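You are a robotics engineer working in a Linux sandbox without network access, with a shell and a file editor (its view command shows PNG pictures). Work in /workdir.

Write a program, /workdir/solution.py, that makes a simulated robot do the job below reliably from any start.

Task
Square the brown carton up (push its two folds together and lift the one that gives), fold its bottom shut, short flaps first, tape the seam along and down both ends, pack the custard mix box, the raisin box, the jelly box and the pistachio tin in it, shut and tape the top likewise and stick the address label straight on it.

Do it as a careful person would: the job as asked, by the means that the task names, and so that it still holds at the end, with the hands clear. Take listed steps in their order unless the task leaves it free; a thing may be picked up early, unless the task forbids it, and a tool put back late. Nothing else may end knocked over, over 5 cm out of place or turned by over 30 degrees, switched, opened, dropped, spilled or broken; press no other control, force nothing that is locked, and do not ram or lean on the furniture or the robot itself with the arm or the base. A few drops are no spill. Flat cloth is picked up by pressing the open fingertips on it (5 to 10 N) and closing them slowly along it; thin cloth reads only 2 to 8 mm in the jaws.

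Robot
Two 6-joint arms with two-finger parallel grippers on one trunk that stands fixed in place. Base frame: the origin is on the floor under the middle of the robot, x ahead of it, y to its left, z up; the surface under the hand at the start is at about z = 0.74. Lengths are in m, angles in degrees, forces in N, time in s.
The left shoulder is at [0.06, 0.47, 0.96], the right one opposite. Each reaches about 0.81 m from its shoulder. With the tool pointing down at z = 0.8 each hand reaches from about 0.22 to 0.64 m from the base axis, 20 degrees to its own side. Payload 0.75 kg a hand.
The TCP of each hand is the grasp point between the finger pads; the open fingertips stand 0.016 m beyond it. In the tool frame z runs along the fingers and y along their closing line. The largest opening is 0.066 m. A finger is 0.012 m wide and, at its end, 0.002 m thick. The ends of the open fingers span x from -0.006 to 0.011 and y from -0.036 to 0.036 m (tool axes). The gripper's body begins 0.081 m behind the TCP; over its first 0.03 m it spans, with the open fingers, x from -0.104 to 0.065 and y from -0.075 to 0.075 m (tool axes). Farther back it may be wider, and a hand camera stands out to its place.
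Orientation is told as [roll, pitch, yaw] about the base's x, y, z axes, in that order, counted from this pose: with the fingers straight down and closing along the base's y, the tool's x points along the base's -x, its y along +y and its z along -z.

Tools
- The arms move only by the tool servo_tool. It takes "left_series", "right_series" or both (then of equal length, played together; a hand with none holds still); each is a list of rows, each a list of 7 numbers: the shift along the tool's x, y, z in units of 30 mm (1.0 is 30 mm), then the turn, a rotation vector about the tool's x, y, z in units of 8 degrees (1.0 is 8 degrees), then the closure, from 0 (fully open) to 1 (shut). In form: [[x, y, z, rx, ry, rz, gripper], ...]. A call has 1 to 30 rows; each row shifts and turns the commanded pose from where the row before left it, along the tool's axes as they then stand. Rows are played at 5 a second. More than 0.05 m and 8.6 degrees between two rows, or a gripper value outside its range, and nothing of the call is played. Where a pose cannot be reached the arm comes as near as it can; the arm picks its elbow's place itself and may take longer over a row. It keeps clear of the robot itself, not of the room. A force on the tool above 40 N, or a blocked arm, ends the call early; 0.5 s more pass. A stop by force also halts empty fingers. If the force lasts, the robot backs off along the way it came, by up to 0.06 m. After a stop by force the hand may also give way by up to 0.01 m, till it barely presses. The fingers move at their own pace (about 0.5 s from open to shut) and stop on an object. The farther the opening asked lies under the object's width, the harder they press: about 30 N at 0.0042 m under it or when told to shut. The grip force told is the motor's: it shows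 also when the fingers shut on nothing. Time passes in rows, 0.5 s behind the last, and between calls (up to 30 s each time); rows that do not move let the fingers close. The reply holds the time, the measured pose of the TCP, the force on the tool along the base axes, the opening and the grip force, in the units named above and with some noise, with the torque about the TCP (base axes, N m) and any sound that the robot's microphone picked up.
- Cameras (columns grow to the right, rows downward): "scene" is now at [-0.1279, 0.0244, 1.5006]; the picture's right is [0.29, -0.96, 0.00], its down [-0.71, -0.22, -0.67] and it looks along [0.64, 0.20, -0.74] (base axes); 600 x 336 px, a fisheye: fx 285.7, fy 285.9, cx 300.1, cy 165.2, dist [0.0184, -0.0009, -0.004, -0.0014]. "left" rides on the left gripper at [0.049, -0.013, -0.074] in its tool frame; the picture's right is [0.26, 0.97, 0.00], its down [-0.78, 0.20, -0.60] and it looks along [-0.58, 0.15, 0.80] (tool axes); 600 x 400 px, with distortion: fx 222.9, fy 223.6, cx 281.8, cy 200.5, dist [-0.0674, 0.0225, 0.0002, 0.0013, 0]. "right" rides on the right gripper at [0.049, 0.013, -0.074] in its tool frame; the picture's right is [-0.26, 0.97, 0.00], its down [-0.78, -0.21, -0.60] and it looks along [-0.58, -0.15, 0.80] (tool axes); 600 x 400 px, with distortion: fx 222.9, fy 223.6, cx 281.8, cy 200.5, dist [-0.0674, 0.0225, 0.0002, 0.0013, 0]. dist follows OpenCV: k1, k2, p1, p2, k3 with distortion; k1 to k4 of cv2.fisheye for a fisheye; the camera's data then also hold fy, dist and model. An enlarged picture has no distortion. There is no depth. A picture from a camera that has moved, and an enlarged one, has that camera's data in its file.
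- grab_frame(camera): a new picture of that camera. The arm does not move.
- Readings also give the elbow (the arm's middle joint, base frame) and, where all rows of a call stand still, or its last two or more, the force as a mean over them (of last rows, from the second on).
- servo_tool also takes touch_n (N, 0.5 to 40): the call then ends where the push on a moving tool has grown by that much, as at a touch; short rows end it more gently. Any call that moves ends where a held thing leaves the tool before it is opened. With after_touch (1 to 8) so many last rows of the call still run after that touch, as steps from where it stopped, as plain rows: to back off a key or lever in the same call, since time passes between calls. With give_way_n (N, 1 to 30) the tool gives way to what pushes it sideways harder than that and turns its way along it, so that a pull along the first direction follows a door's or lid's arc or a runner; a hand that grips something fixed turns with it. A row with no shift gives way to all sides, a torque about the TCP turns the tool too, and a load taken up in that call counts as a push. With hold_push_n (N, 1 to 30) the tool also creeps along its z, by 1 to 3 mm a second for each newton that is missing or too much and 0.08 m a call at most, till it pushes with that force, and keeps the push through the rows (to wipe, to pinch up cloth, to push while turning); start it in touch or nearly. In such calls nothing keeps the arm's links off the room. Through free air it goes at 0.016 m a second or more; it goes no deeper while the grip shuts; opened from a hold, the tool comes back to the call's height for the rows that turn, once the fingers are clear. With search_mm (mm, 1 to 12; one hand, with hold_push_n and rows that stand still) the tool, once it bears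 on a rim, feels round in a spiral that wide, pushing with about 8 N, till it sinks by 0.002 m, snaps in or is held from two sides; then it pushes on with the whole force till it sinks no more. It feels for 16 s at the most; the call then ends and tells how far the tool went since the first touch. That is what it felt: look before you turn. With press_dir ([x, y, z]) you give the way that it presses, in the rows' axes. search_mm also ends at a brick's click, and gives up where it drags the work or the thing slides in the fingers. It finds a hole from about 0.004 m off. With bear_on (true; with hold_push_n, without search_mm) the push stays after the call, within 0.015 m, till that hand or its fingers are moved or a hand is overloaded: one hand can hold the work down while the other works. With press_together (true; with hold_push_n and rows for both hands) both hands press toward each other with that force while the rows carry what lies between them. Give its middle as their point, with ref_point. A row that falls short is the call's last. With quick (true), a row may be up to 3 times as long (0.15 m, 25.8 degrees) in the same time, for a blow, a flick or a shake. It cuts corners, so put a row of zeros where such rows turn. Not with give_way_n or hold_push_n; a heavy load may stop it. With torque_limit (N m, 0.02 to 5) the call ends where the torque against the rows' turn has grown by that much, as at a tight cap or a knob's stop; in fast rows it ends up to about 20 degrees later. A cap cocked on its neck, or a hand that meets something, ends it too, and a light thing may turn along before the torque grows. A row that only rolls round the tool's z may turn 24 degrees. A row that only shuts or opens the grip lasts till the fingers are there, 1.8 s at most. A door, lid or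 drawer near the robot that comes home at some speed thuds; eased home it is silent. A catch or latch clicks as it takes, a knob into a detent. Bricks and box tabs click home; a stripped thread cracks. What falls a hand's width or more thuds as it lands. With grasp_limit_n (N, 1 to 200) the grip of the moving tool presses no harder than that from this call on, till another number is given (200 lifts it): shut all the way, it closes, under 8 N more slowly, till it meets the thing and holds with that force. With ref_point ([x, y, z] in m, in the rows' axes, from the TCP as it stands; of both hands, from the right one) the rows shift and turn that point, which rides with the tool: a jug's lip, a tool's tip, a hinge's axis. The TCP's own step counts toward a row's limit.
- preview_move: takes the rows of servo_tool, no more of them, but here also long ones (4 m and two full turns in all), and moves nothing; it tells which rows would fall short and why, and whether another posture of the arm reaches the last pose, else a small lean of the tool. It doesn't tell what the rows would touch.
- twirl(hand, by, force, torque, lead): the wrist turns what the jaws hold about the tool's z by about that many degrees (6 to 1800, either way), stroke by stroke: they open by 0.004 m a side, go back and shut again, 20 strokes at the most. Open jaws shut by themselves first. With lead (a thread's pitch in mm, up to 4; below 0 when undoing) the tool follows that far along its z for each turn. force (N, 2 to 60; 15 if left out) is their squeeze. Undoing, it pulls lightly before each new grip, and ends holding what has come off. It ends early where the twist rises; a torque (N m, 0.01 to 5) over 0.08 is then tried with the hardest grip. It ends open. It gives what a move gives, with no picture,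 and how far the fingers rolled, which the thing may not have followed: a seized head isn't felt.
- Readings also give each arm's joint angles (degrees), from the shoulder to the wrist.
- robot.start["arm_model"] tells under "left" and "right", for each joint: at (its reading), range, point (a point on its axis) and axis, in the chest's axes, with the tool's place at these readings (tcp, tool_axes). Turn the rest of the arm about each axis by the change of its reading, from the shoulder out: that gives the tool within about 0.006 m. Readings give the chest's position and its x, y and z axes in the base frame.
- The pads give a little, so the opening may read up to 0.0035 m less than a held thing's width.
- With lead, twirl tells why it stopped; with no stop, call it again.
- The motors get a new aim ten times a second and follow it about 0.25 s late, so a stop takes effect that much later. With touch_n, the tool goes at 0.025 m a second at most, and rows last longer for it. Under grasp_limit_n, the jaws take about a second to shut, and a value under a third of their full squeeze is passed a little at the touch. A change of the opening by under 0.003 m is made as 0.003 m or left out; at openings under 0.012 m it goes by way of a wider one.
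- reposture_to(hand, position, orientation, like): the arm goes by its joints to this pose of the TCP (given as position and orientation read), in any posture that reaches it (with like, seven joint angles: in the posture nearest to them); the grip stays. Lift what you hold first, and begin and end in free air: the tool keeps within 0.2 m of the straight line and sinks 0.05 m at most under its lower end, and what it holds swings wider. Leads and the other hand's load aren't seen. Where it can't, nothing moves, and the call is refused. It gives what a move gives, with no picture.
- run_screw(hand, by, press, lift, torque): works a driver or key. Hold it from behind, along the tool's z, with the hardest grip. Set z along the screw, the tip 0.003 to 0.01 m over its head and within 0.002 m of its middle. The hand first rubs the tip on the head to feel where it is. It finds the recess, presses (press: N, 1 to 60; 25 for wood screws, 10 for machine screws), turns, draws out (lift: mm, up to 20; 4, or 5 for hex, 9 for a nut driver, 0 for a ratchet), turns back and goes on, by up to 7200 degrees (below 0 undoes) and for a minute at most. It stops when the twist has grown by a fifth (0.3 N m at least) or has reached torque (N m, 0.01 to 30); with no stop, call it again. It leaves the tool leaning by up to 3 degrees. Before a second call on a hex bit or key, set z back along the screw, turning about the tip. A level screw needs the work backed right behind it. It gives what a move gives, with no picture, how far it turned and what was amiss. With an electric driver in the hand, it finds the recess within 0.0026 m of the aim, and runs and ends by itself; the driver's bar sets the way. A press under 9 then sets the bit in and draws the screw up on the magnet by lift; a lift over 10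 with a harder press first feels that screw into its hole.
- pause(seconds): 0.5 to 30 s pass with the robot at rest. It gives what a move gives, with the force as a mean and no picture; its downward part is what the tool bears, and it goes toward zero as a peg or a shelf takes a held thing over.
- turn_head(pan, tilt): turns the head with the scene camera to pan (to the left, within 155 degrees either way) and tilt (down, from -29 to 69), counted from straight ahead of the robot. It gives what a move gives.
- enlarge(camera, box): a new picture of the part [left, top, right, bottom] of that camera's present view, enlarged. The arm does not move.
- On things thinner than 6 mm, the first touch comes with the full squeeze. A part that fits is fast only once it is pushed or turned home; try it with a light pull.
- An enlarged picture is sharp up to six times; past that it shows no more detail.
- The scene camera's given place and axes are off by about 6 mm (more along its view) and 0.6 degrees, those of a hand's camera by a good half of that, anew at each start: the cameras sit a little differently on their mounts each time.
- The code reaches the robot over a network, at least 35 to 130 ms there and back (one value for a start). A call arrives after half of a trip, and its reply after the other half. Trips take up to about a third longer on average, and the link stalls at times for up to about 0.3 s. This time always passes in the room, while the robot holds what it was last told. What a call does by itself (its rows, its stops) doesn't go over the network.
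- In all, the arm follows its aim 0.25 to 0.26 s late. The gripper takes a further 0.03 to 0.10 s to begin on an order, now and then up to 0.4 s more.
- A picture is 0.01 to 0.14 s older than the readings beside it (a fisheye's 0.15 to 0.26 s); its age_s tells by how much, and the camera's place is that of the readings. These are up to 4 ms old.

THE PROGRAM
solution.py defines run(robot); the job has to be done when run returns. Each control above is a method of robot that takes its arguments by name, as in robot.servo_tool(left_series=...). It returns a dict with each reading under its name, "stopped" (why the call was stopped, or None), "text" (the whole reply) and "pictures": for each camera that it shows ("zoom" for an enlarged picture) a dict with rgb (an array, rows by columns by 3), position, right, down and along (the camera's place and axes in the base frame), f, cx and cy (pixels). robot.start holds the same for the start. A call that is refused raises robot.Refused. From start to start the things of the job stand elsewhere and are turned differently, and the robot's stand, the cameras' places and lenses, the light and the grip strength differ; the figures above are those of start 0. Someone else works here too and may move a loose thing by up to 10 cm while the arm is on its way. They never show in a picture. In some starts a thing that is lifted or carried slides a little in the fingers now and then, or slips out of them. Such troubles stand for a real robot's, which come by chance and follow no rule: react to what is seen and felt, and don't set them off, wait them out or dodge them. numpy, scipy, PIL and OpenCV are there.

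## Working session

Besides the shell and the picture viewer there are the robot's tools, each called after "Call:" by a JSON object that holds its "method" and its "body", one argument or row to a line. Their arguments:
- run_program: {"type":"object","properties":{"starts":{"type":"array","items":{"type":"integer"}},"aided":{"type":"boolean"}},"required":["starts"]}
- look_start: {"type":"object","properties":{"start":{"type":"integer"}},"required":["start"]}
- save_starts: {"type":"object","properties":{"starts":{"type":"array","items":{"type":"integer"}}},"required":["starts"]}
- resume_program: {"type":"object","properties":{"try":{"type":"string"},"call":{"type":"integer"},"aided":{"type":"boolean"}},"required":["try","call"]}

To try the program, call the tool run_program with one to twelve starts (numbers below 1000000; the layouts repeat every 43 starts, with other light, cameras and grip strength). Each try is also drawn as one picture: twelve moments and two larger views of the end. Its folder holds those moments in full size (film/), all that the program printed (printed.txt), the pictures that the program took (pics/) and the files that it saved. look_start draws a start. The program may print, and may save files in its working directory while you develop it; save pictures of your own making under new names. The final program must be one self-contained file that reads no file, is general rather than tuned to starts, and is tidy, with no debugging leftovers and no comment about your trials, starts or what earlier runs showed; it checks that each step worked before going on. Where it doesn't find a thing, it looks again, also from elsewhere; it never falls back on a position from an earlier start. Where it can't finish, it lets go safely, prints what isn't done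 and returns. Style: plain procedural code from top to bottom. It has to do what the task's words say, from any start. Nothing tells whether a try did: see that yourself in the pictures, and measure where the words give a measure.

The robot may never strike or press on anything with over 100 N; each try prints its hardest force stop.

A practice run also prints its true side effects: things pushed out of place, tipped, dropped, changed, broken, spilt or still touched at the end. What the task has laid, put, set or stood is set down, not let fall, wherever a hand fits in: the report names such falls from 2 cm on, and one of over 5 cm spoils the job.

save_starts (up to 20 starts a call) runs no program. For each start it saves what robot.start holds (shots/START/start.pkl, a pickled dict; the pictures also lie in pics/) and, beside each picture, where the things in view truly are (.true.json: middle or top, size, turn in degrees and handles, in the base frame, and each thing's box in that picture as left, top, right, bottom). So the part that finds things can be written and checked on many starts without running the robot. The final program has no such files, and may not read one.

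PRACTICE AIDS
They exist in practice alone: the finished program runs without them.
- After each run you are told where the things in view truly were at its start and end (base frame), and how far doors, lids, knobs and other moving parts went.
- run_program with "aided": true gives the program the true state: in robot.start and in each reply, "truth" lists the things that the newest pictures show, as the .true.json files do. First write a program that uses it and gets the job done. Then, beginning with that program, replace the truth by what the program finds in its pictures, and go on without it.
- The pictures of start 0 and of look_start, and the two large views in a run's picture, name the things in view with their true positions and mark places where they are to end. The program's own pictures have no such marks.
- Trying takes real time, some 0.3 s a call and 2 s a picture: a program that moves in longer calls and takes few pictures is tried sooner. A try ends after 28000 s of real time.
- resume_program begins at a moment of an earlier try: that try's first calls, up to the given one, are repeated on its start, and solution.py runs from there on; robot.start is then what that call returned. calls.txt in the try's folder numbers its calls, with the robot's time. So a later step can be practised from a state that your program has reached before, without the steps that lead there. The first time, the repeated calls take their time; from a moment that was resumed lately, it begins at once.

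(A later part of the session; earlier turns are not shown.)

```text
truly, at the end (base frame, m): brown carton middle [0.432, -0.11, 0.745], turned -85.0 degrees; custard mix box middle [0.325, 0.15, 0.771], turned -103.0 degrees; raisin box middle [0.429, 0.115, 0.765], turned -103.0 degrees; jelly box middle [0.462, 0.231, 0.764], turned -19.0 degrees; pistachio tin middle [0.359, 0.27, 0.771], turned -106.0 degrees; address label middle [0.594, 0.128, 0.815], turned -79.0 degrees; red tape gun middle [0.329, -0.436, 0.767], turned 30.0 degrees; goods board middle [0.398, 0.187, 0.745], turned -106.0 degrees
truly, parts that move: brown carton left bottom flap turns from 90 (shut) to 0 (open) degrees: 0 at the start, 0 to 0 on the way, 0 at the end; brown carton left wall turns from 90 (shut) to 0 (open) degrees: 2 at the start, 2 to 2 on the way, 2 at the end; brown carton front bottom flap turns from 90 (shut) to 0 (open) degrees: 0 at the start, 0 to 0 on the way, 0 at the end; brown carton back bottom flap turns from 90 (shut) to 0 (open) degrees: 0 at the start, 0 to 0.3 on the way, 0.3 at the end; brown carton back wall turns from 90 (shut) to 0 (open) degrees: 178 at the start, 178 to 178 on the way, 178 at the end; brown carton left top flap turns from 90 (shut) to 0 (open) degrees: 0 at the start, 0 to 0 on the way, 0 at the end; brown carton front top flap turns from 90 (shut) to 0 (open) degrees: 0 at the start, 0 to 0 on the way, 0 at the end; brown carton back top flap turns from 90 (shut) to 0 (open) degrees: 0 at the start, 0 to 0.1 on the way, 0.1 at the end

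start 6: the program ran to its end; ended at 146 s after 69 calls; force stops 0; side effects: kit gun is still touched; picture: runs/114_start6/film.png
truly, at the start (base frame, m): brown carton middle [0.381, -0.045, 0.742], turned -79.0 degrees; custard mix box middle [0.405, 0.32, 0.771], turned 113.0 degrees; brown carton inside top [0.335, -0.054, 0.818], turned -79.0 degrees; raisin box middle [0.3, 0.287, 0.765], turned 113.0 degrees; jelly box middle [0.341, 0.174, 0.764], turned -163.0 degrees; pistachio tin middle [0.448, 0.203, 0.771], turned 110.0 degrees; address label middle [0.615, 0.106, 0.815], turned -97.0 degrees; goods board middle [0.367, 0.248, 0.745], turned 110.0 degrees; brown carton left bottom flap middle [0.29, -0.032, 0.748], turned to 0.0 degrees (shut 90.0, open 0.0); brown carton front bottom flap middle [0.292, -0.063, 0.742], turned to 0.0 degrees (shut 90.0, open 0.0); brown carton left wall middle [0.375, -0.015, 0.748], turned to 2.0 degrees (shut 90.0, open 0.0); brown carton back bottom flap middle [0.321, -0.21, 0.751], turned to 0.0 degrees (shut 90.0, open 0.0); brown carton left top flap middle [0.461, 0.002, 0.748], turned to 0.0 degrees (shut 90.0, open 0.0); brown carton back wall middle [0.411, -0.192, 0.751], turned to 178.0 degrees (shut 90.0, open 0.0); brown carton front top flap middle [0.471, -0.027, 0.742], turned to 0.0 degrees (shut 90.0, open 0.0); brown carton back top flap middle [0.5, -0.174, 0.751], turned to 0.0 degrees (shut 90.0, open 0.0)
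truly, at the end (base frame, m): brown carton middle [0.381, -0.045, 0.742], turned -79.0 degrees; custard mix box middle [0.405, 0.32, 0.771], turned 113.0 degrees; brown carton inside top [0.335, -0.054, 0.818], turned -79.0 degrees; raisin box middle [0.3, 0.287, 0.765], turned 113.0 degrees; jelly box middle [0.341, 0.174, 0.764], turned -163.0 degrees; pistachio tin middle [0.448, 0.203, 0.771], turned 110.0 degrees; address label middle [0.615, 0.106, 0.815], turned -97.0 degrees; red tape gun middle [0.509, -0.443, 1.027], turned 13.0 degrees; goods board middle [0.367, 0.248, 0.745], turned 110.0 degrees; brown carton right bottom flap middle [0.331, -0.238, 0.744], turned to -0.0 degrees (shut 90.0, open 0.0); brown carton back wall middle [0.411, -0.192, 0.751], turned to 178.0 degrees (shut 90.0, open 0.0); brown carton back top flap middle [0.5, -0.174, 0.751], turned to 0.0 degrees (shut 90.0, open 0.0); carton leaflet middle [0.76, -0.25, 0.873], turned -100.0 degrees; brown carton back bottom flap middle [0.321, -0.21, 0.751], turned to 0.0 degrees (shut 90.0, open 0.0)
truly, parts that move: brown carton left bottom flap turns from 90 (shut) to 0 (open) degrees: 0 at the start, 0 to 0 on the way, 0 at the end; brown carton front bottom flap turns from 90 (shut) to 0 (open) degrees: 0 at the start, 0 to 0 on the way, 0 at the end; brown carton left wall turns from 90 (shut) to 0 (open) degrees: 2 at the start, 2 to 2 on the way, 2 at the end; brown carton back bottom flap turns from 90 (shut) to 0 (open) degrees: 0 at the start, 0 to 0 on the way, 0 at the end; brown carton left top flap turns from 90 (shut) to 0 (open) degrees: 0 at the start, 0 to 0 on the way, 0 at the end; brown carton back wall turns from 90 (shut) to 0 (open) degrees: 178 at the start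, 178 to 178 on the way, 178 at the end; brown carton front top flap turns from 90 (shut) to 0 (open) degrees: 0 at the start, 0 to 0 on the way, 0 at the end; brown carton back top flap turns from 90 (shut) to 0 (open) degrees: 0 at the start, 0 to 0 on the way, 0 at the end

start 8: the program ran to its end; ended at 225 s after 111 calls; force stops 0; side effects: none; picture: runs/114_start8/film.png
truly, at the start (base frame, m): brown carton middle [0.468, -0.031, 0.742], turned -76.0 degrees; custard mix box middle [0.509, 0.286, 0.771], turned 63.0 degrees; brown carton inside top [0.422, -0.042, 0.818], turned -76.0 degrees; raisin box middle [0.417, 0.346, 0.765], turned 63.0 degrees; jelly box middle [0.356, 0.242, 0.764], turned 147.0 degrees; pistachio tin middle [0.446, 0.178, 0.771], turned 60.0 degrees; address label middle [0.648, 0.207, 0.815], turned -75.0 degrees; goods board middle [0.43, 0.269, 0.745], turned 60.0 degrees; brown carton left bottom flap middle [0.376, -0.022, 0.748], turned to 0.0 degrees (shut 90.0, open 0.0); brown carton front bottom flap middle [0.379, -0.052, 0.742], turned to 0.0 degrees (shut 90.0, open 0.0); brown carton back bottom flap middle [0.414, -0.198, 0.751], turned to 0.0 degrees (shut 90.0, open 0.0); brown carton left wall middle [0.461, -0.002, 0.748], turned to 2.0 degrees (shut 90.0, open 0.0); brown carton back wall middle [0.503, -0.177, 0.751], turned to 178.0 degrees (shut 90.0, open 0.0); label feeder middle [0.674, 0.213, 0.777], turned -75.0 degrees; brown carton left top flap middle [0.546, 0.019, 0.748], turned to 0.0 degrees (shut 90.0, open 0.0); brown carton front top flap middle [0.557, -0.01, 0.742], turned to 0.0 degrees (shut 90.0, open 0.0)
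truly, at the end (base frame, m): custard mix box middle [0.509, 0.286, 0.771], turned 63.0 degrees; brown carton inside top [0.422, -0.041, 0.818], turned -77.0 degrees; raisin box middle [0.417, 0.346, 0.765], turned 63.0 degrees; jelly box middle [0.356, 0.242, 0.764], turned 147.0 degrees; pistachio tin middle [0.446, 0.178, 0.771], turned 60.0 degrees; address label middle [0.648, 0.207, 0.815], turned -75.0 degrees; goods board middle [0.43, 0.269, 0.745], turned 60.0 degrees; red tape gun middle [0.661, -0.613, 0.767], turned 159.0 degrees
truly, parts that move: brown carton left bottom flap turns from 90 (shut) to 0 (open) degrees: 0 at the start, 0 to 0 on the way, 0 at the end; brown carton front bottom flap turns from 90 (shut) to 0 (open) degrees: 0 at the start, 0 to 0.2 on the way, 0.2 at the end; brown carton back bottom flap turns from 90 (shut) to 0 (open) degrees: 0 at the start, 0 to 0.4 on the way, 0.4 at the end; brown carton left wall turns from 90 (shut) to 0 (open) degrees: 2 at the start, 2 to 2 on the way, 2 at the end; brown carton back wall turns from 90 (shut) to 0 (open) degrees: 178 at the start, 178 to 178 on the way, 178 at the end; brown carton left top flap turns from 90 (shut) to 0 (open) degrees: 0 at the start, 0 to 0 on the way, 0 at the end; brown carton front top flap turns from 90 (shut) to 0 (open) degrees: 0 at the start, -0.1 to 0 on the way, -0.1 at the end; brown carton back top flap turns from 90 (shut) to 0 (open) degrees: 0 at the start, 0 to 0.2 on the way, 0.2 at the end

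start 11: the program ran to its end; ended at 182 s after 91 calls; force stops 0; side effects: none; picture: runs/114_start11/film.png
truly, at the start (base frame, m): custard mix box middle [0.288, 0.095, 0.771], turned -87.0 degrees; brown carton inside top [0.406, -0.123, 0.818], turned -104.0 degrees; raisin box middle [0.398, 0.09, 0.765], turned -87.0 degrees; jelly box middle [0.398, 0.21, 0.764], turned -3.0 degrees; pistachio tin middle [0.288, 0.22, 0.771], turned -90.0 degrees; address label middle [0.571, 0.067, 0.815], turned -70.0 degrees; brown carton back bottom flap middle [0.328, -0.258, 0.751], turned to 0.0 degrees (shut 90.0, open 0.0); brown carton back wall middle [0.417, -0.28, 0.751], turned to 178.0 degrees (shut 90.0, open 0.0); brown carton front bottom flap middle [0.363, -0.112, 0.742], turned to 0.0 degrees (shut 90.0, open 0.0); brown carton left bottom flap middle [0.374, -0.084, 0.748], turned to 0.0 degrees (shut 90.0, open 0.0); brown carton left wall middle [0.459, -0.105, 0.748], turned to 2.0 degrees (shut 90.0, open 0.0); brown carton back top flap middle [0.505, -0.301, 0.751], turned to 0.0 degrees (shut 90.0, open 0.0); brown carton front top flap middle [0.541, -0.156, 0.742], turned to 0.0 degrees (shut 90.0, open 0.0); brown carton left top flap middle [0.544, -0.125, 0.748], turned to 0.0 degrees (shut 90.0, open 0.0); goods board middle [0.348, 0.15, 0.745], turned -90.0 degrees; label feeder middle [0.595, 0.076, 0.777], turned -70.0 degrees
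truly, at the end (base frame, m): brown carton middle [0.457, -0.136, 0.742], turned -105.0 degrees; custard mix box middle [0.288, 0.095, 0.771], turned -87.0 degrees; raisin box middle [0.398, 0.09, 0.765], turned -87.0 degrees; jelly box middle [0.398, 0.21, 0.764], turned -3.0 degrees; pistachio tin middle [0.288, 0.22, 0.771], turned -90.0 degrees; address label middle [0.571, 0.067, 0.815], turned -70.0 degrees; red tape gun middle [0.274, -0.493, 0.767], turned 83.0 degrees; brown carton right wall middle [0.409, -0.31, 0.744], turned to 2.0 degrees (shut 90.0, open 0.0); goods board middle [0.348, 0.15, 0.745], turned -90.0 degrees; brown carton right bottom flap middle [0.325, -0.286, 0.745], turned to 0.3 degrees (shut 90.0, open 0.0)
truly, parts that move: brown carton back bottom flap turns from 90 (shut) to 0 (open) degrees: 0 at the start, 0 to 0.1 on the way, 0.1 at the end; brown carton back wall turns from 90 (shut) to 0 (open) degrees: 178 at the start, 178 to 178 on the way, 178 at the end; brown carton front bottom flap turns from 90 (shut) to 0 (open) degrees: 0 at the start, 0 to 0 on the way, 0 at the end; brown carton left bottom flap turns from 90 (shut) to 0 (open) degrees: 0 at the start, 0 to 0 on the way, 0 at the end; brown carton left wall turns from 90 (shut) to 0 (open) degrees: 2 at the start, 2 to 2 on the way, 2 at the end; brown carton back top flap turns from 90 (shut) to 0 (open) degrees: 0 at the start, -0.2 to 0 on the way, -0.2 at the end; brown carton front top flap turns from 90 (shut) to 0 (open) degrees: 0 at the start, 0 to 0 on the way, 0 at the end; brown carton left top flap turns from 90 (shut) to 0 (open) degrees: 0 at the start, 0 to 0 on the way, 0 at the end

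start 13: the program ran to its end; ended at 155 s after 71 calls; force stops 0; side effects: none; picture: runs/114_start13/film.png
truly, at the start (base frame, m): custard mix box middle [0.311, 0.177, 0.771], turned -86.0 degrees; brown carton inside top [0.348, -0.043, 0.818], turned -76.0 degrees; raisin box middle [0.421, 0.174, 0.765], turned -86.0 degrees; jelly box middle [0.419, 0.294, 0.764], turned -2.0 degrees; pistachio tin middle [0.309, 0.302, 0.771], turned -89.0 degrees; address label middle [0.632, 0.216, 0.815], turned -97.0 degrees; goods board middle [0.37, 0.233, 0.745], turned -89.0 degrees; brown carton left bottom flap middle [0.301, -0.023, 0.748], turned to 0.0 degrees (shut 90.0, open 0.0); brown carton front bottom flap middle [0.305, -0.053, 0.742], turned to 0.0 degrees (shut 90.0, open 0.0); brown carton left wall middle [0.386, -0.002, 0.748], turned to 2.0 degrees (shut 90.0, open 0.0); brown carton back bottom flap middle [0.34, -0.199, 0.751], turned to 0.0 degrees (shut 90.0, open 0.0); label feeder middle [0.658, 0.213, 0.777], turned -97.0 degrees; brown carton back wall middle [0.429, -0.177, 0.751], turned to 178.0 degrees (shut 90.0, open 0.0); brown carton left top flap middle [0.471, 0.018, 0.748], turned to 0.0 degrees (shut 90.0, open 0.0); brown carton front top flap middle [0.482, -0.01, 0.742], turned to 0.0 degrees (shut 90.0, open 0.0); brown carton back top flap middle [0.518, -0.156, 0.751], turned to 0.0 degrees (shut 90.0, open 0.0)
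truly, at the end (base frame, m): brown carton middle [0.393, -0.032, 0.742], turned -76.0 degrees; custard mix box middle [0.311, 0.177, 0.771], turned -86.0 degrees; raisin box middle [0.421, 0.174, 0.765], turned -86.0 degrees; jelly box middle [0.419, 0.294, 0.764], turned -2.0 degrees; pistachio tin middle [0.309, 0.302, 0.771], turned -89.0 degrees; address label middle [0.632, 0.216, 0.815], turned -97.0 degrees; goods board middle [0.37, 0.233, 0.745], turned -89.0 degrees
truly, parts that move: brown carton left bottom flap turns from 90 (shut) to 0 (open) degrees: 0 at the start, 0 to 0 on the way, 0 at the end; brown carton front bottom flap turns from 90 (shut) to 0 (open) degrees: 0 at the start, 0 to 0 on the way, 0 at the end; brown carton left wall turns from 90 (shut) to 0 (open) degrees: 2 at the start, 2 to 2 on the way, 2 at the end; brown carton back bottom flap turns from 90 (shut) to 0 (open) degrees: 0 at the start, 0 to 0 on the way, 0 at the end; brown carton back wall turns from 90 (shut) to 0 (open) degrees: 178 at the start, 178 to 178 on the way, 178 at the end; brown carton left top flap turns from 90 (shut) to 0 (open) degrees: 0 at the start, 0 to 0 on the way, 0 at the end; brown carton front top flap turns from 90 (shut) to 0 (open) degrees: 0 at the start, 0 to 0 on the way, 0 at the end; brown carton back top flap turns from 90 (shut) to 0 (open) degrees: 0 at the start, 0 to 0 on the way, 0 at the end

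start 16: the program ran to its end; ended at 161 s after 75 calls; force stops 0; side effects: none; picture: runs/114_start16/film.png
truly, at the start (base frame, m): brown carton middle [0.391, -0.053, 0.742], turned -94.0 degrees; custard mix box middle [0.425, 0.294, 0.771], turned 86.0 degrees; brown carton inside top [0.344, -0.049, 0.818], turned -94.0 degrees; raisin box middle [0.317, 0.312, 0.765], turned 86.0 degrees; jelly box middle [0.302, 0.193, 0.764], turned 170.0 degrees; pistachio tin middle [0.41, 0.17, 0.771], turned 83.0 degrees; address label middle [0.621, 0.13, 0.815], turned -79.0 degrees; brown carton left bottom flap middle [0.306, -0.016, 0.748], turned to 0.0 degrees (shut 90.0, open 0.0); brown carton left wall middle [0.393, -0.023, 0.748], turned to 2.0 degrees (shut 90.0, open 0.0); brown carton front bottom flap middle [0.3, -0.046, 0.742], turned to 0.0 degrees (shut 90.0, open 0.0); brown carton back wall middle [0.38, -0.202, 0.751], turned to 178.0 degrees (shut 90.0, open 0.0); brown carton back bottom flap middle [0.289, -0.196, 0.751], turned to 0.0 degrees (shut 90.0, open 0.0); brown carton left top flap middle [0.48, -0.029, 0.748], turned to 0.0 degrees (shut 90.0, open 0.0); brown carton front top flap middle [0.482, -0.059, 0.742], turned to 0.0 degrees (shut 90.0, open 0.0); brown carton back top flap middle [0.471, -0.209, 0.751], turned to 0.0 degrees (shut 90.0, open 0.0); goods board middle [0.359, 0.247, 0.745], turned 83.0 degrees
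truly, at the end (base frame, m): brown carton middle [0.395, -0.05, 0.745], turned -97.0 degrees; custard mix box middle [0.425, 0.294, 0.771], turned 86.0 degrees; raisin box middle [0.317, 0.312, 0.765], turned 86.0 degrees; jelly box middle [0.302, 0.193, 0.764], turned 170.0 degrees; pistachio tin middle [0.41, 0.17, 0.771], turned 83.0 degrees; address label middle [0.621, 0.13, 0.815], turned -79.0 degrees; goods board middle [0.359, 0.247, 0.745], turned 83.0 degrees; red tape gun middle [0.297, -0.367, 0.767], turned 50.0 degrees
truly, parts that move: brown carton left bottom flap turns from 90 (shut) to 0 (open) degrees: 0 at the start, 0 to 0 on the way, 0 at the end; brown carton left wall turns from 90 (shut) to 0 (open) degrees: 2 at the start, 2 to 2 on the way, 2 at the end; brown carton front bottom flap turns from 90 (shut) to 0 (open) degrees: 0 at the start, 0 to 0 on the way, 0 at the end; brown carton back wall turns from 90 (shut) to 0 (open) degrees: 178 at the start, 178 to 178 on the way, 178 at the end; brown carton back bottom flap turns from 90 (shut) to 0 (open) degrees: 0 at the start, 0 to 0.1 on the way, 0.1 at the end; brown carton left top flap turns from 90 (shut) to 0 (open) degrees: 0 at the start, 0 to 0 on the way, 0 at the end; brown carton front top flap turns from 90 (shut) to 0 (open) degrees: 0 at the start, 0 to 0 on the way, 0 at the end; brown carton back top flap turns from 90 (shut) to 0 (open) degrees: 0 at the start, -0.1 to 0 on the way, -0.1 at the end

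start 18: the program ran to its end; ended at 124 s after 61 calls; force stops 0; side effects: none; picture: runs/114_start18/film.png
truly, at the start (base frame, m): custard mix box middle [0.297, 0.206, 0.771], turned -88.0 degrees; brown carton inside top [0.259, -0.037, 0.818], turned -101.0 degrees; raisin box middle [0.407, 0.199, 0.765], turned -88.0 degrees; jelly box middle [0.409, 0.319, 0.764], turned -4.0 degrees; pistachio tin middle [0.299, 0.331, 0.771], turned -91.0 degrees; address label middle [0.524, 0.19, 0.815], turned -81.0 degrees; brown carton left wall middle [0.311, -0.017, 0.748], turned to 2.0 degrees (shut 90.0, open 0.0); brown carton left bottom flap middle [0.225, 0.0, 0.748], turned to 0.0 degrees (shut 90.0, open 0.0); brown carton front bottom flap middle [0.216, -0.029, 0.742], turned to 0.0 degrees (shut 90.0, open 0.0); brown carton left top flap middle [0.397, -0.033, 0.748], turned to 0.0 degrees (shut 90.0, open 0.0); brown carton front top flap middle [0.395, -0.064, 0.742], turned to 0.0 degrees (shut 90.0, open 0.0); goods board middle [0.358, 0.26, 0.745], turned -91.0 degrees; brown carton back wall middle [0.277, -0.193, 0.751], turned to 178.0 degrees (shut 90.0, open 0.0); brown carton back bottom flap middle [0.187, -0.176, 0.751], turned to 0.0 degrees (shut 90.0, open 0.0); label feeder middle [0.55, 0.194, 0.777], turned -81.0 degrees; brown carton back top flap middle [0.367, -0.211, 0.751], turned to 0.0 degrees (shut 90.0, open 0.0)
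truly, at the end (base frame, m): brown carton middle [0.305, -0.046, 0.742], turned -101.0 degrees; custard mix box middle [0.297, 0.206, 0.771], turned -88.0 degrees; brown carton inside top [0.259, -0.037, 0.818], turned -101.0 degrees; raisin box middle [0.407, 0.199, 0.765], turned -88.0 degrees; jelly box middle [0.409, 0.319, 0.764], turned -4.0 degrees; pistachio tin middle [0.299, 0.331, 0.771], turned -91.0 degrees; address label middle [0.524, 0.19, 0.815], turned -81.0 degrees; red tape gun middle [0.355, -0.529, 0.769], turned 31.0 degrees; brown carton right top flap middle [0.357, -0.24, 0.744], turned to -0.0 degrees (shut 90.0, open 0.0); brown carton right wall middle [0.271, -0.223, 0.744], turned to 2.0 degrees (shut 90.0, open 0.0); brown carton back top flap middle [0.367, -0.211, 0.751], turned to 0.0 degrees (shut 90.0, open 0.0); brown carton back wall middle [0.277, -0.193, 0.751], turned to 178.0 degrees (shut 90.0, open 0.0); goods board middle [0.358, 0.26, 0.745], turned -91.0 degrees; brown carton right bottom flap middle [0.185, -0.206, 0.744], turned to -0.0 degrees (shut 90.0, open 0.0); brown carton back bottom flap middle [0.187, -0.176, 0.751], turned to 0.0 degrees (shut 90.0, open 0.0)
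truly, parts that move: brown carton left wall turns from 90 (shut) to 0 (open) degrees: 2 at the start, 2 to 2 on the way, 2 at the end; brown carton left bottom flap turns from 90 (shut) to 0 (open) degrees: 0 at the start, 0 to 0 on the way, 0 at the end; brown carton front bottom flap turns from 90 (shut) to 0 (open) degrees: 0 at the start, 0 to 0 on the way, 0 at the end; brown carton left top flap turns from 90 (shut) to 0 (open) degrees: 0 at the start, 0 to 0 on the way, 0 at the end; brown carton front top flap turns from 90 (shut) to 0 (open) degrees: 0 at the start, 0 to 0 on the way, 0 at the end; brown carton back wall turns from 90 (shut) to 0 (open) degrees: 178 at the start, 178 to 178 on the way, 178 at the end; brown carton back bottom flap turns from 90 (shut) to 0 (open) degrees: 0 at the start, 0 to 0 on the way, 0 at the end; brown carton back top flap turns from 90 (shut) to 0 (open) degrees: 0 at the start, 0 to 0 on the way, 0 at the end

start 23: the program ran to its end; ended at 140 s after 65 calls; force stops 0; side effects: kit gun is still touched; picture: runs/114_start23/film.png
truly, at the start (base frame, m): brown carton middle [0.455, -0.062, 0.742], turned -76.0 degrees; custard mix box middle [0.388, 0.145, 0.771], turned -87.0 degrees; brown carton inside top [0.41, -0.074, 0.818], turned -76.0 degrees; raisin box middle [0.498, 0.14, 0.765], turned -87.0 degrees; jelly box middle [0.498, 0.26, 0.764], turned -3.0 degrees; pistachio tin middle [0.388, 0.27, 0.771], turned -90.0 degrees; address label middle [0.653, 0.174, 0.815], turned -70.0 degrees; brown carton left bottom flap middle [0.363, -0.054, 0.748], turned to 0.0 degrees (shut 90.0, open 0.0); brown carton front bottom flap middle [0.367, -0.084, 0.742], turned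 to 0.0 degrees (shut 90.0, open 0.0); brown carton left wall middle [0.448, -0.033, 0.748], turned to 2.0 degrees (shut 90.0, open 0.0); brown carton back bottom flap middle [0.403, -0.23, 0.751], turned to 0.0 degrees (shut 90.0, open 0.0); brown carton left top flap middle [0.532, -0.011, 0.748], turned to 0.0 degrees (shut 90.0, open 0.0); goods board middle [0.448, 0.2, 0.745], turned -90.0 degrees; brown carton back wall middle [0.492, -0.207, 0.751], turned to 178.0 degrees (shut 90.0, open 0.0); brown carton front top flap middle [0.544, -0.04, 0.742], turned to 0.0 degrees (shut 90.0, open 0.0); brown carton back top flap middle [0.581, -0.185, 0.751], turned to 0.0 degrees (shut 90.0, open 0.0)
truly, at the end (base frame, m): brown carton middle [0.455, -0.062, 0.742], turned -76.0 degrees; custard mix box middle [0.388, 0.145, 0.771], turned -87.0 degrees; brown carton inside top [0.41, -0.074, 0.818], turned -76.0 degrees; raisin box middle [0.498, 0.14, 0.765], turned -87.0 degrees; jelly box middle [0.498, 0.26, 0.764], turned -3.0 degrees; pistachio tin middle [0.388, 0.27, 0.771], turned -90.0 degrees; address label middle [0.653, 0.174, 0.815], turned -70.0 degrees; red tape gun middle [0.494, -0.445, 1.032], turned 20.0 degrees; brown carton back bottom flap middle [0.403, -0.23, 0.751], turned to 0.0 degrees (shut 90.0, open 0.0); brown carton back wall middle [0.492, -0.207, 0.751], turned to 178.0 degrees (shut 90.0, open 0.0); goods board middle [0.448, 0.2, 0.745], turned -90.0 degrees; brown carton back top flap middle [0.581, -0.185, 0.751], turned to 0.0 degrees (shut 90.0, open 0.0)
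truly, parts that move: brown carton left bottom flap turns from 90 (shut) to 0 (open) degrees: 0 at the start, 0 to 0 on the way, 0 at the end; brown carton front bottom flap turns from 90 (shut) to 0 (open) degrees: 0 at the start, 0 to 0 on the way, 0 at the end; brown carton left wall turns from 90 (shut) to 0 (open) degrees: 2 at the start, 2 to 2 on the way, 2 at the end; brown carton back bottom flap turns from 90 (shut) to 0 (open) degrees: 0 at the start, 0 to 0 on the way, 0 at the end; brown carton left top flap turns from 90 (shut) to 0 (open) degrees: 0 at the start, 0 to 0 on the way, 0 at the end; brown carton back wall turns from 90 (shut) to 0 (open) degrees: 178 at the start, 178 to 178 on the way, 178 at the end; brown carton front top flap turns from 90 (shut) to 0 (open) degrees: 0 at the start, 0 to 0 on the way, 0 at the end; brown carton back top flap turns from 90 (shut) to 0 (open) degrees: 0 at the start, 0 to 0 on the way, 0 at the end

start 26: the program ran to its end; ended at 147 s after 65 calls; force stops 0; side effects: kit gun is still touched; picture: runs/114_start26/film.png
truly, at the start (base frame, m): brown carton middle [0.416, -0.022, 0.742], turned -102.0 degrees; custard mix box middle [0.32, 0.187, 0.771], turned -90.0 degrees; brown carton inside top [0.37, -0.012, 0.818], turned -102.0 degrees; raisin box middle [0.429, 0.175, 0.765], turned -90.0 degrees; jelly box middle [0.437, 0.295, 0.764], turned -6.0 degrees; pistachio tin middle [0.328, 0.312, 0.771], turned -93.0 degrees; address label middle [0.638, 0.142, 0.815], turned -85.0 degrees; brown carton front bottom flap middle [0.326, -0.002, 0.742], turned to 0.0 degrees (shut 90.0, open 0.0); brown carton left bottom flap middle [0.337, 0.026, 0.748],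 turned to 0.0 degrees (shut 90.0, open 0.0); brown carton back bottom flap middle [0.294, -0.149, 0.751], turned to 0.0 degrees (shut 90.0, open 0.0); goods board middle [0.383, 0.238, 0.745], turned -93.0 degrees; brown carton left wall middle [0.422, 0.007, 0.748], turned to 2.0 degrees (shut 90.0, open 0.0); brown carton back wall middle [0.383, -0.168, 0.751], turned to 178.0 degrees (shut 90.0, open 0.0); brown carton left top flap middle [0.507, -0.011, 0.748], turned to 0.0 degrees (shut 90.0, open 0.0); brown carton front top flap middle [0.505, -0.042, 0.742], turned to 0.0 degrees (shut 90.0, open 0.0); brown carton back top flap middle [0.472, -0.188, 0.751], turned to 0.0 degrees (shut 90.0, open 0.0)
truly, at the end (base frame, m): brown carton middle [0.416, -0.022, 0.742], turned -102.0 degrees; custard mix box middle [0.32, 0.187, 0.771], turned -90.0 degrees; brown carton inside top [0.37, -0.012, 0.818], turned -102.0 degrees; raisin box middle [0.429, 0.175, 0.765], turned -90.0 degrees; jelly box middle [0.437, 0.295, 0.764], turned -6.0 degrees; pistachio tin middle [0.328, 0.312, 0.771], turned -93.0 degrees; address label middle [0.638, 0.142, 0.815], turned -85.0 degrees; red tape gun middle [0.503, -0.45, 1.03], turned 13.0 degrees; goods board middle [0.383, 0.238, 0.745], turned -93.0 degrees; brown carton back top flap middle [0.472, -0.188, 0.751], turned to 0.0 degrees (shut 90.0, open 0.0); brown carton right wall middle [0.377, -0.198, 0.744], turned to 2.0 degrees (shut 90.0, open 0.0); brown carton back wall middle [0.383, -0.168, 0.751], turned to 178.0 degrees (shut 90.0, open 0.0)
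truly, parts that move: brown carton front bottom flap turns from 90 (shut) to 0 (open) degrees: 0 at the start, 0 to 0 on the way, 0 at the end; brown carton left bottom flap turns from 90 (shut) to 0 (open) degrees: 0 at the start, 0 to 0 on the way, 0 at the end; brown carton back bottom flap turns from 90 (shut) to 0 (open) degrees: 0 at the start, 0 to 0 on the way, 0 at the end; brown carton left wall turns from 90 (shut) to 0 (open) degrees: 2 at the start, 2 to 2 on the way, 2 at the end; brown carton back wall turns from 90 (shut) to 0 (open) degrees: 178 at the start, 178 to 178 on the way, 178 at the end; brown carton left top flap turns from 90 (shut) to 0 (open) degrees: 0 at the start, 0 to 0 on the way, 0 at the end; brown carton front top flap turns from 90 (shut) to 0 (open) degrees: 0 at the start, 0 to 0 on the way, 0 at the end; brown carton back top flap turns from 90 (shut) to 0 (open) degrees: 0 at the start, 0 to 0 on the way, 0 at the end
```

```bash
cd /workdir; grep -hE "^DROP|Error" runs/114_*/log.txt | cut -c1-150 | sort -k4,4n; grep -H "^edge" runs/114_*/log.txt | sed 's/runs.114_start//; s/.log.txt//' | cut -c1-14 | tr '\n' ' '
```

```text
    raise RuntimeError(f'a move was {stopped}')
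    raise RuntimeError(f'the {hand} hand cannot reach {np.round(pose[0], 3)}')
    raise RuntimeError(f'the {hand} hand cannot reach {np.round(pose[0], 3)}')
    raise RuntimeError(f'the {hand} hand cannot reach {np.round(pose[0], 3)}')
    raise RuntimeError(f'the {hand} hand cannot reach {np.round(pose[0], 3)}')
DROP [69] leg 0 0.4 rim 0.11 tips 462,-514,1013 -> c=378,-642,769 yaw=-20.0 tilt=0 hd=-10 hz=0.769
DROP [72] leg 0 0.4 rim 0.18 tips 463,-509,1014 -> c=378,-467,789 yaw=3.0 tilt=90 hd=4 hz=0.772
RuntimeError: a move was stopped in row 6 (right hand): the held thing left the tool; the commanded pose is now the measured one
RuntimeError: the right hand cannot reach [ 0.475 -0.466  1.046]
RuntimeError: the right hand cannot reach [ 0.475 -0.466  1.047]
RuntimeError: the right hand cannot reach [ 0.477 -0.469  1.04 ]
RuntimeError: the right hand cannot reach [ 0.478 -0.464  1.05 ]
DROP [70] leg 1 0.4 rim 0.18 tips 517,-462,1086 -> c=396,-553,789 yaw=69.0 tilt=90 hd=69 hz=0.772
DROP [90] leg 1 0.2 rim 0.18 tips 500,-463,1072 -> c=274,-493,767 yaw=83.0 tilt=176 hd=73 hz=0.761
DROP [110] leg 2 0.3 rim 0.18 tips 558,-459,1040 -> c=661,-613,767 yaw=159.0 tilt=176 hd=147 hz=0.761
DROP [91] leg 2 0.0 rim 0.11 tips 557,-457,1003 -> c=511,-355,772 yaw=161.0 tilt=4 hd=172 hz=0.77
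DROP [70] leg 3 0.4 rim 0.18 tips 497,-450,1137 -> GONE
DROP [71] leg 4 0.2 rim 0.18 tips 490,-481,1037 -> c=375,-424,769 yaw=1.0 tilt=0 hd=11 hz=0.769
DROP [72] leg 4 0.5 rim 0.11 tips 444,-556,1000 -> c=329,-436,767 yaw=30.0 tilt=176 hd=20 hz=0.761
DROP [74] leg 4 0.7 rim 0.18 tips 424,-542,961 -> c=297,-367,767 yaw=50.0 tilt=176 hd=40 hz=0.761
0:edge 0.228 1:edge 0.252 11:edge 0.23 13:edge 0.2380 16:edge 0.2240 18:edge 0.228 23:edge 0.3120 26:edge 0.254 3:edge 0.252 5:edge 0.22000 6:edge 0.20800 8:edge 0.252 
```

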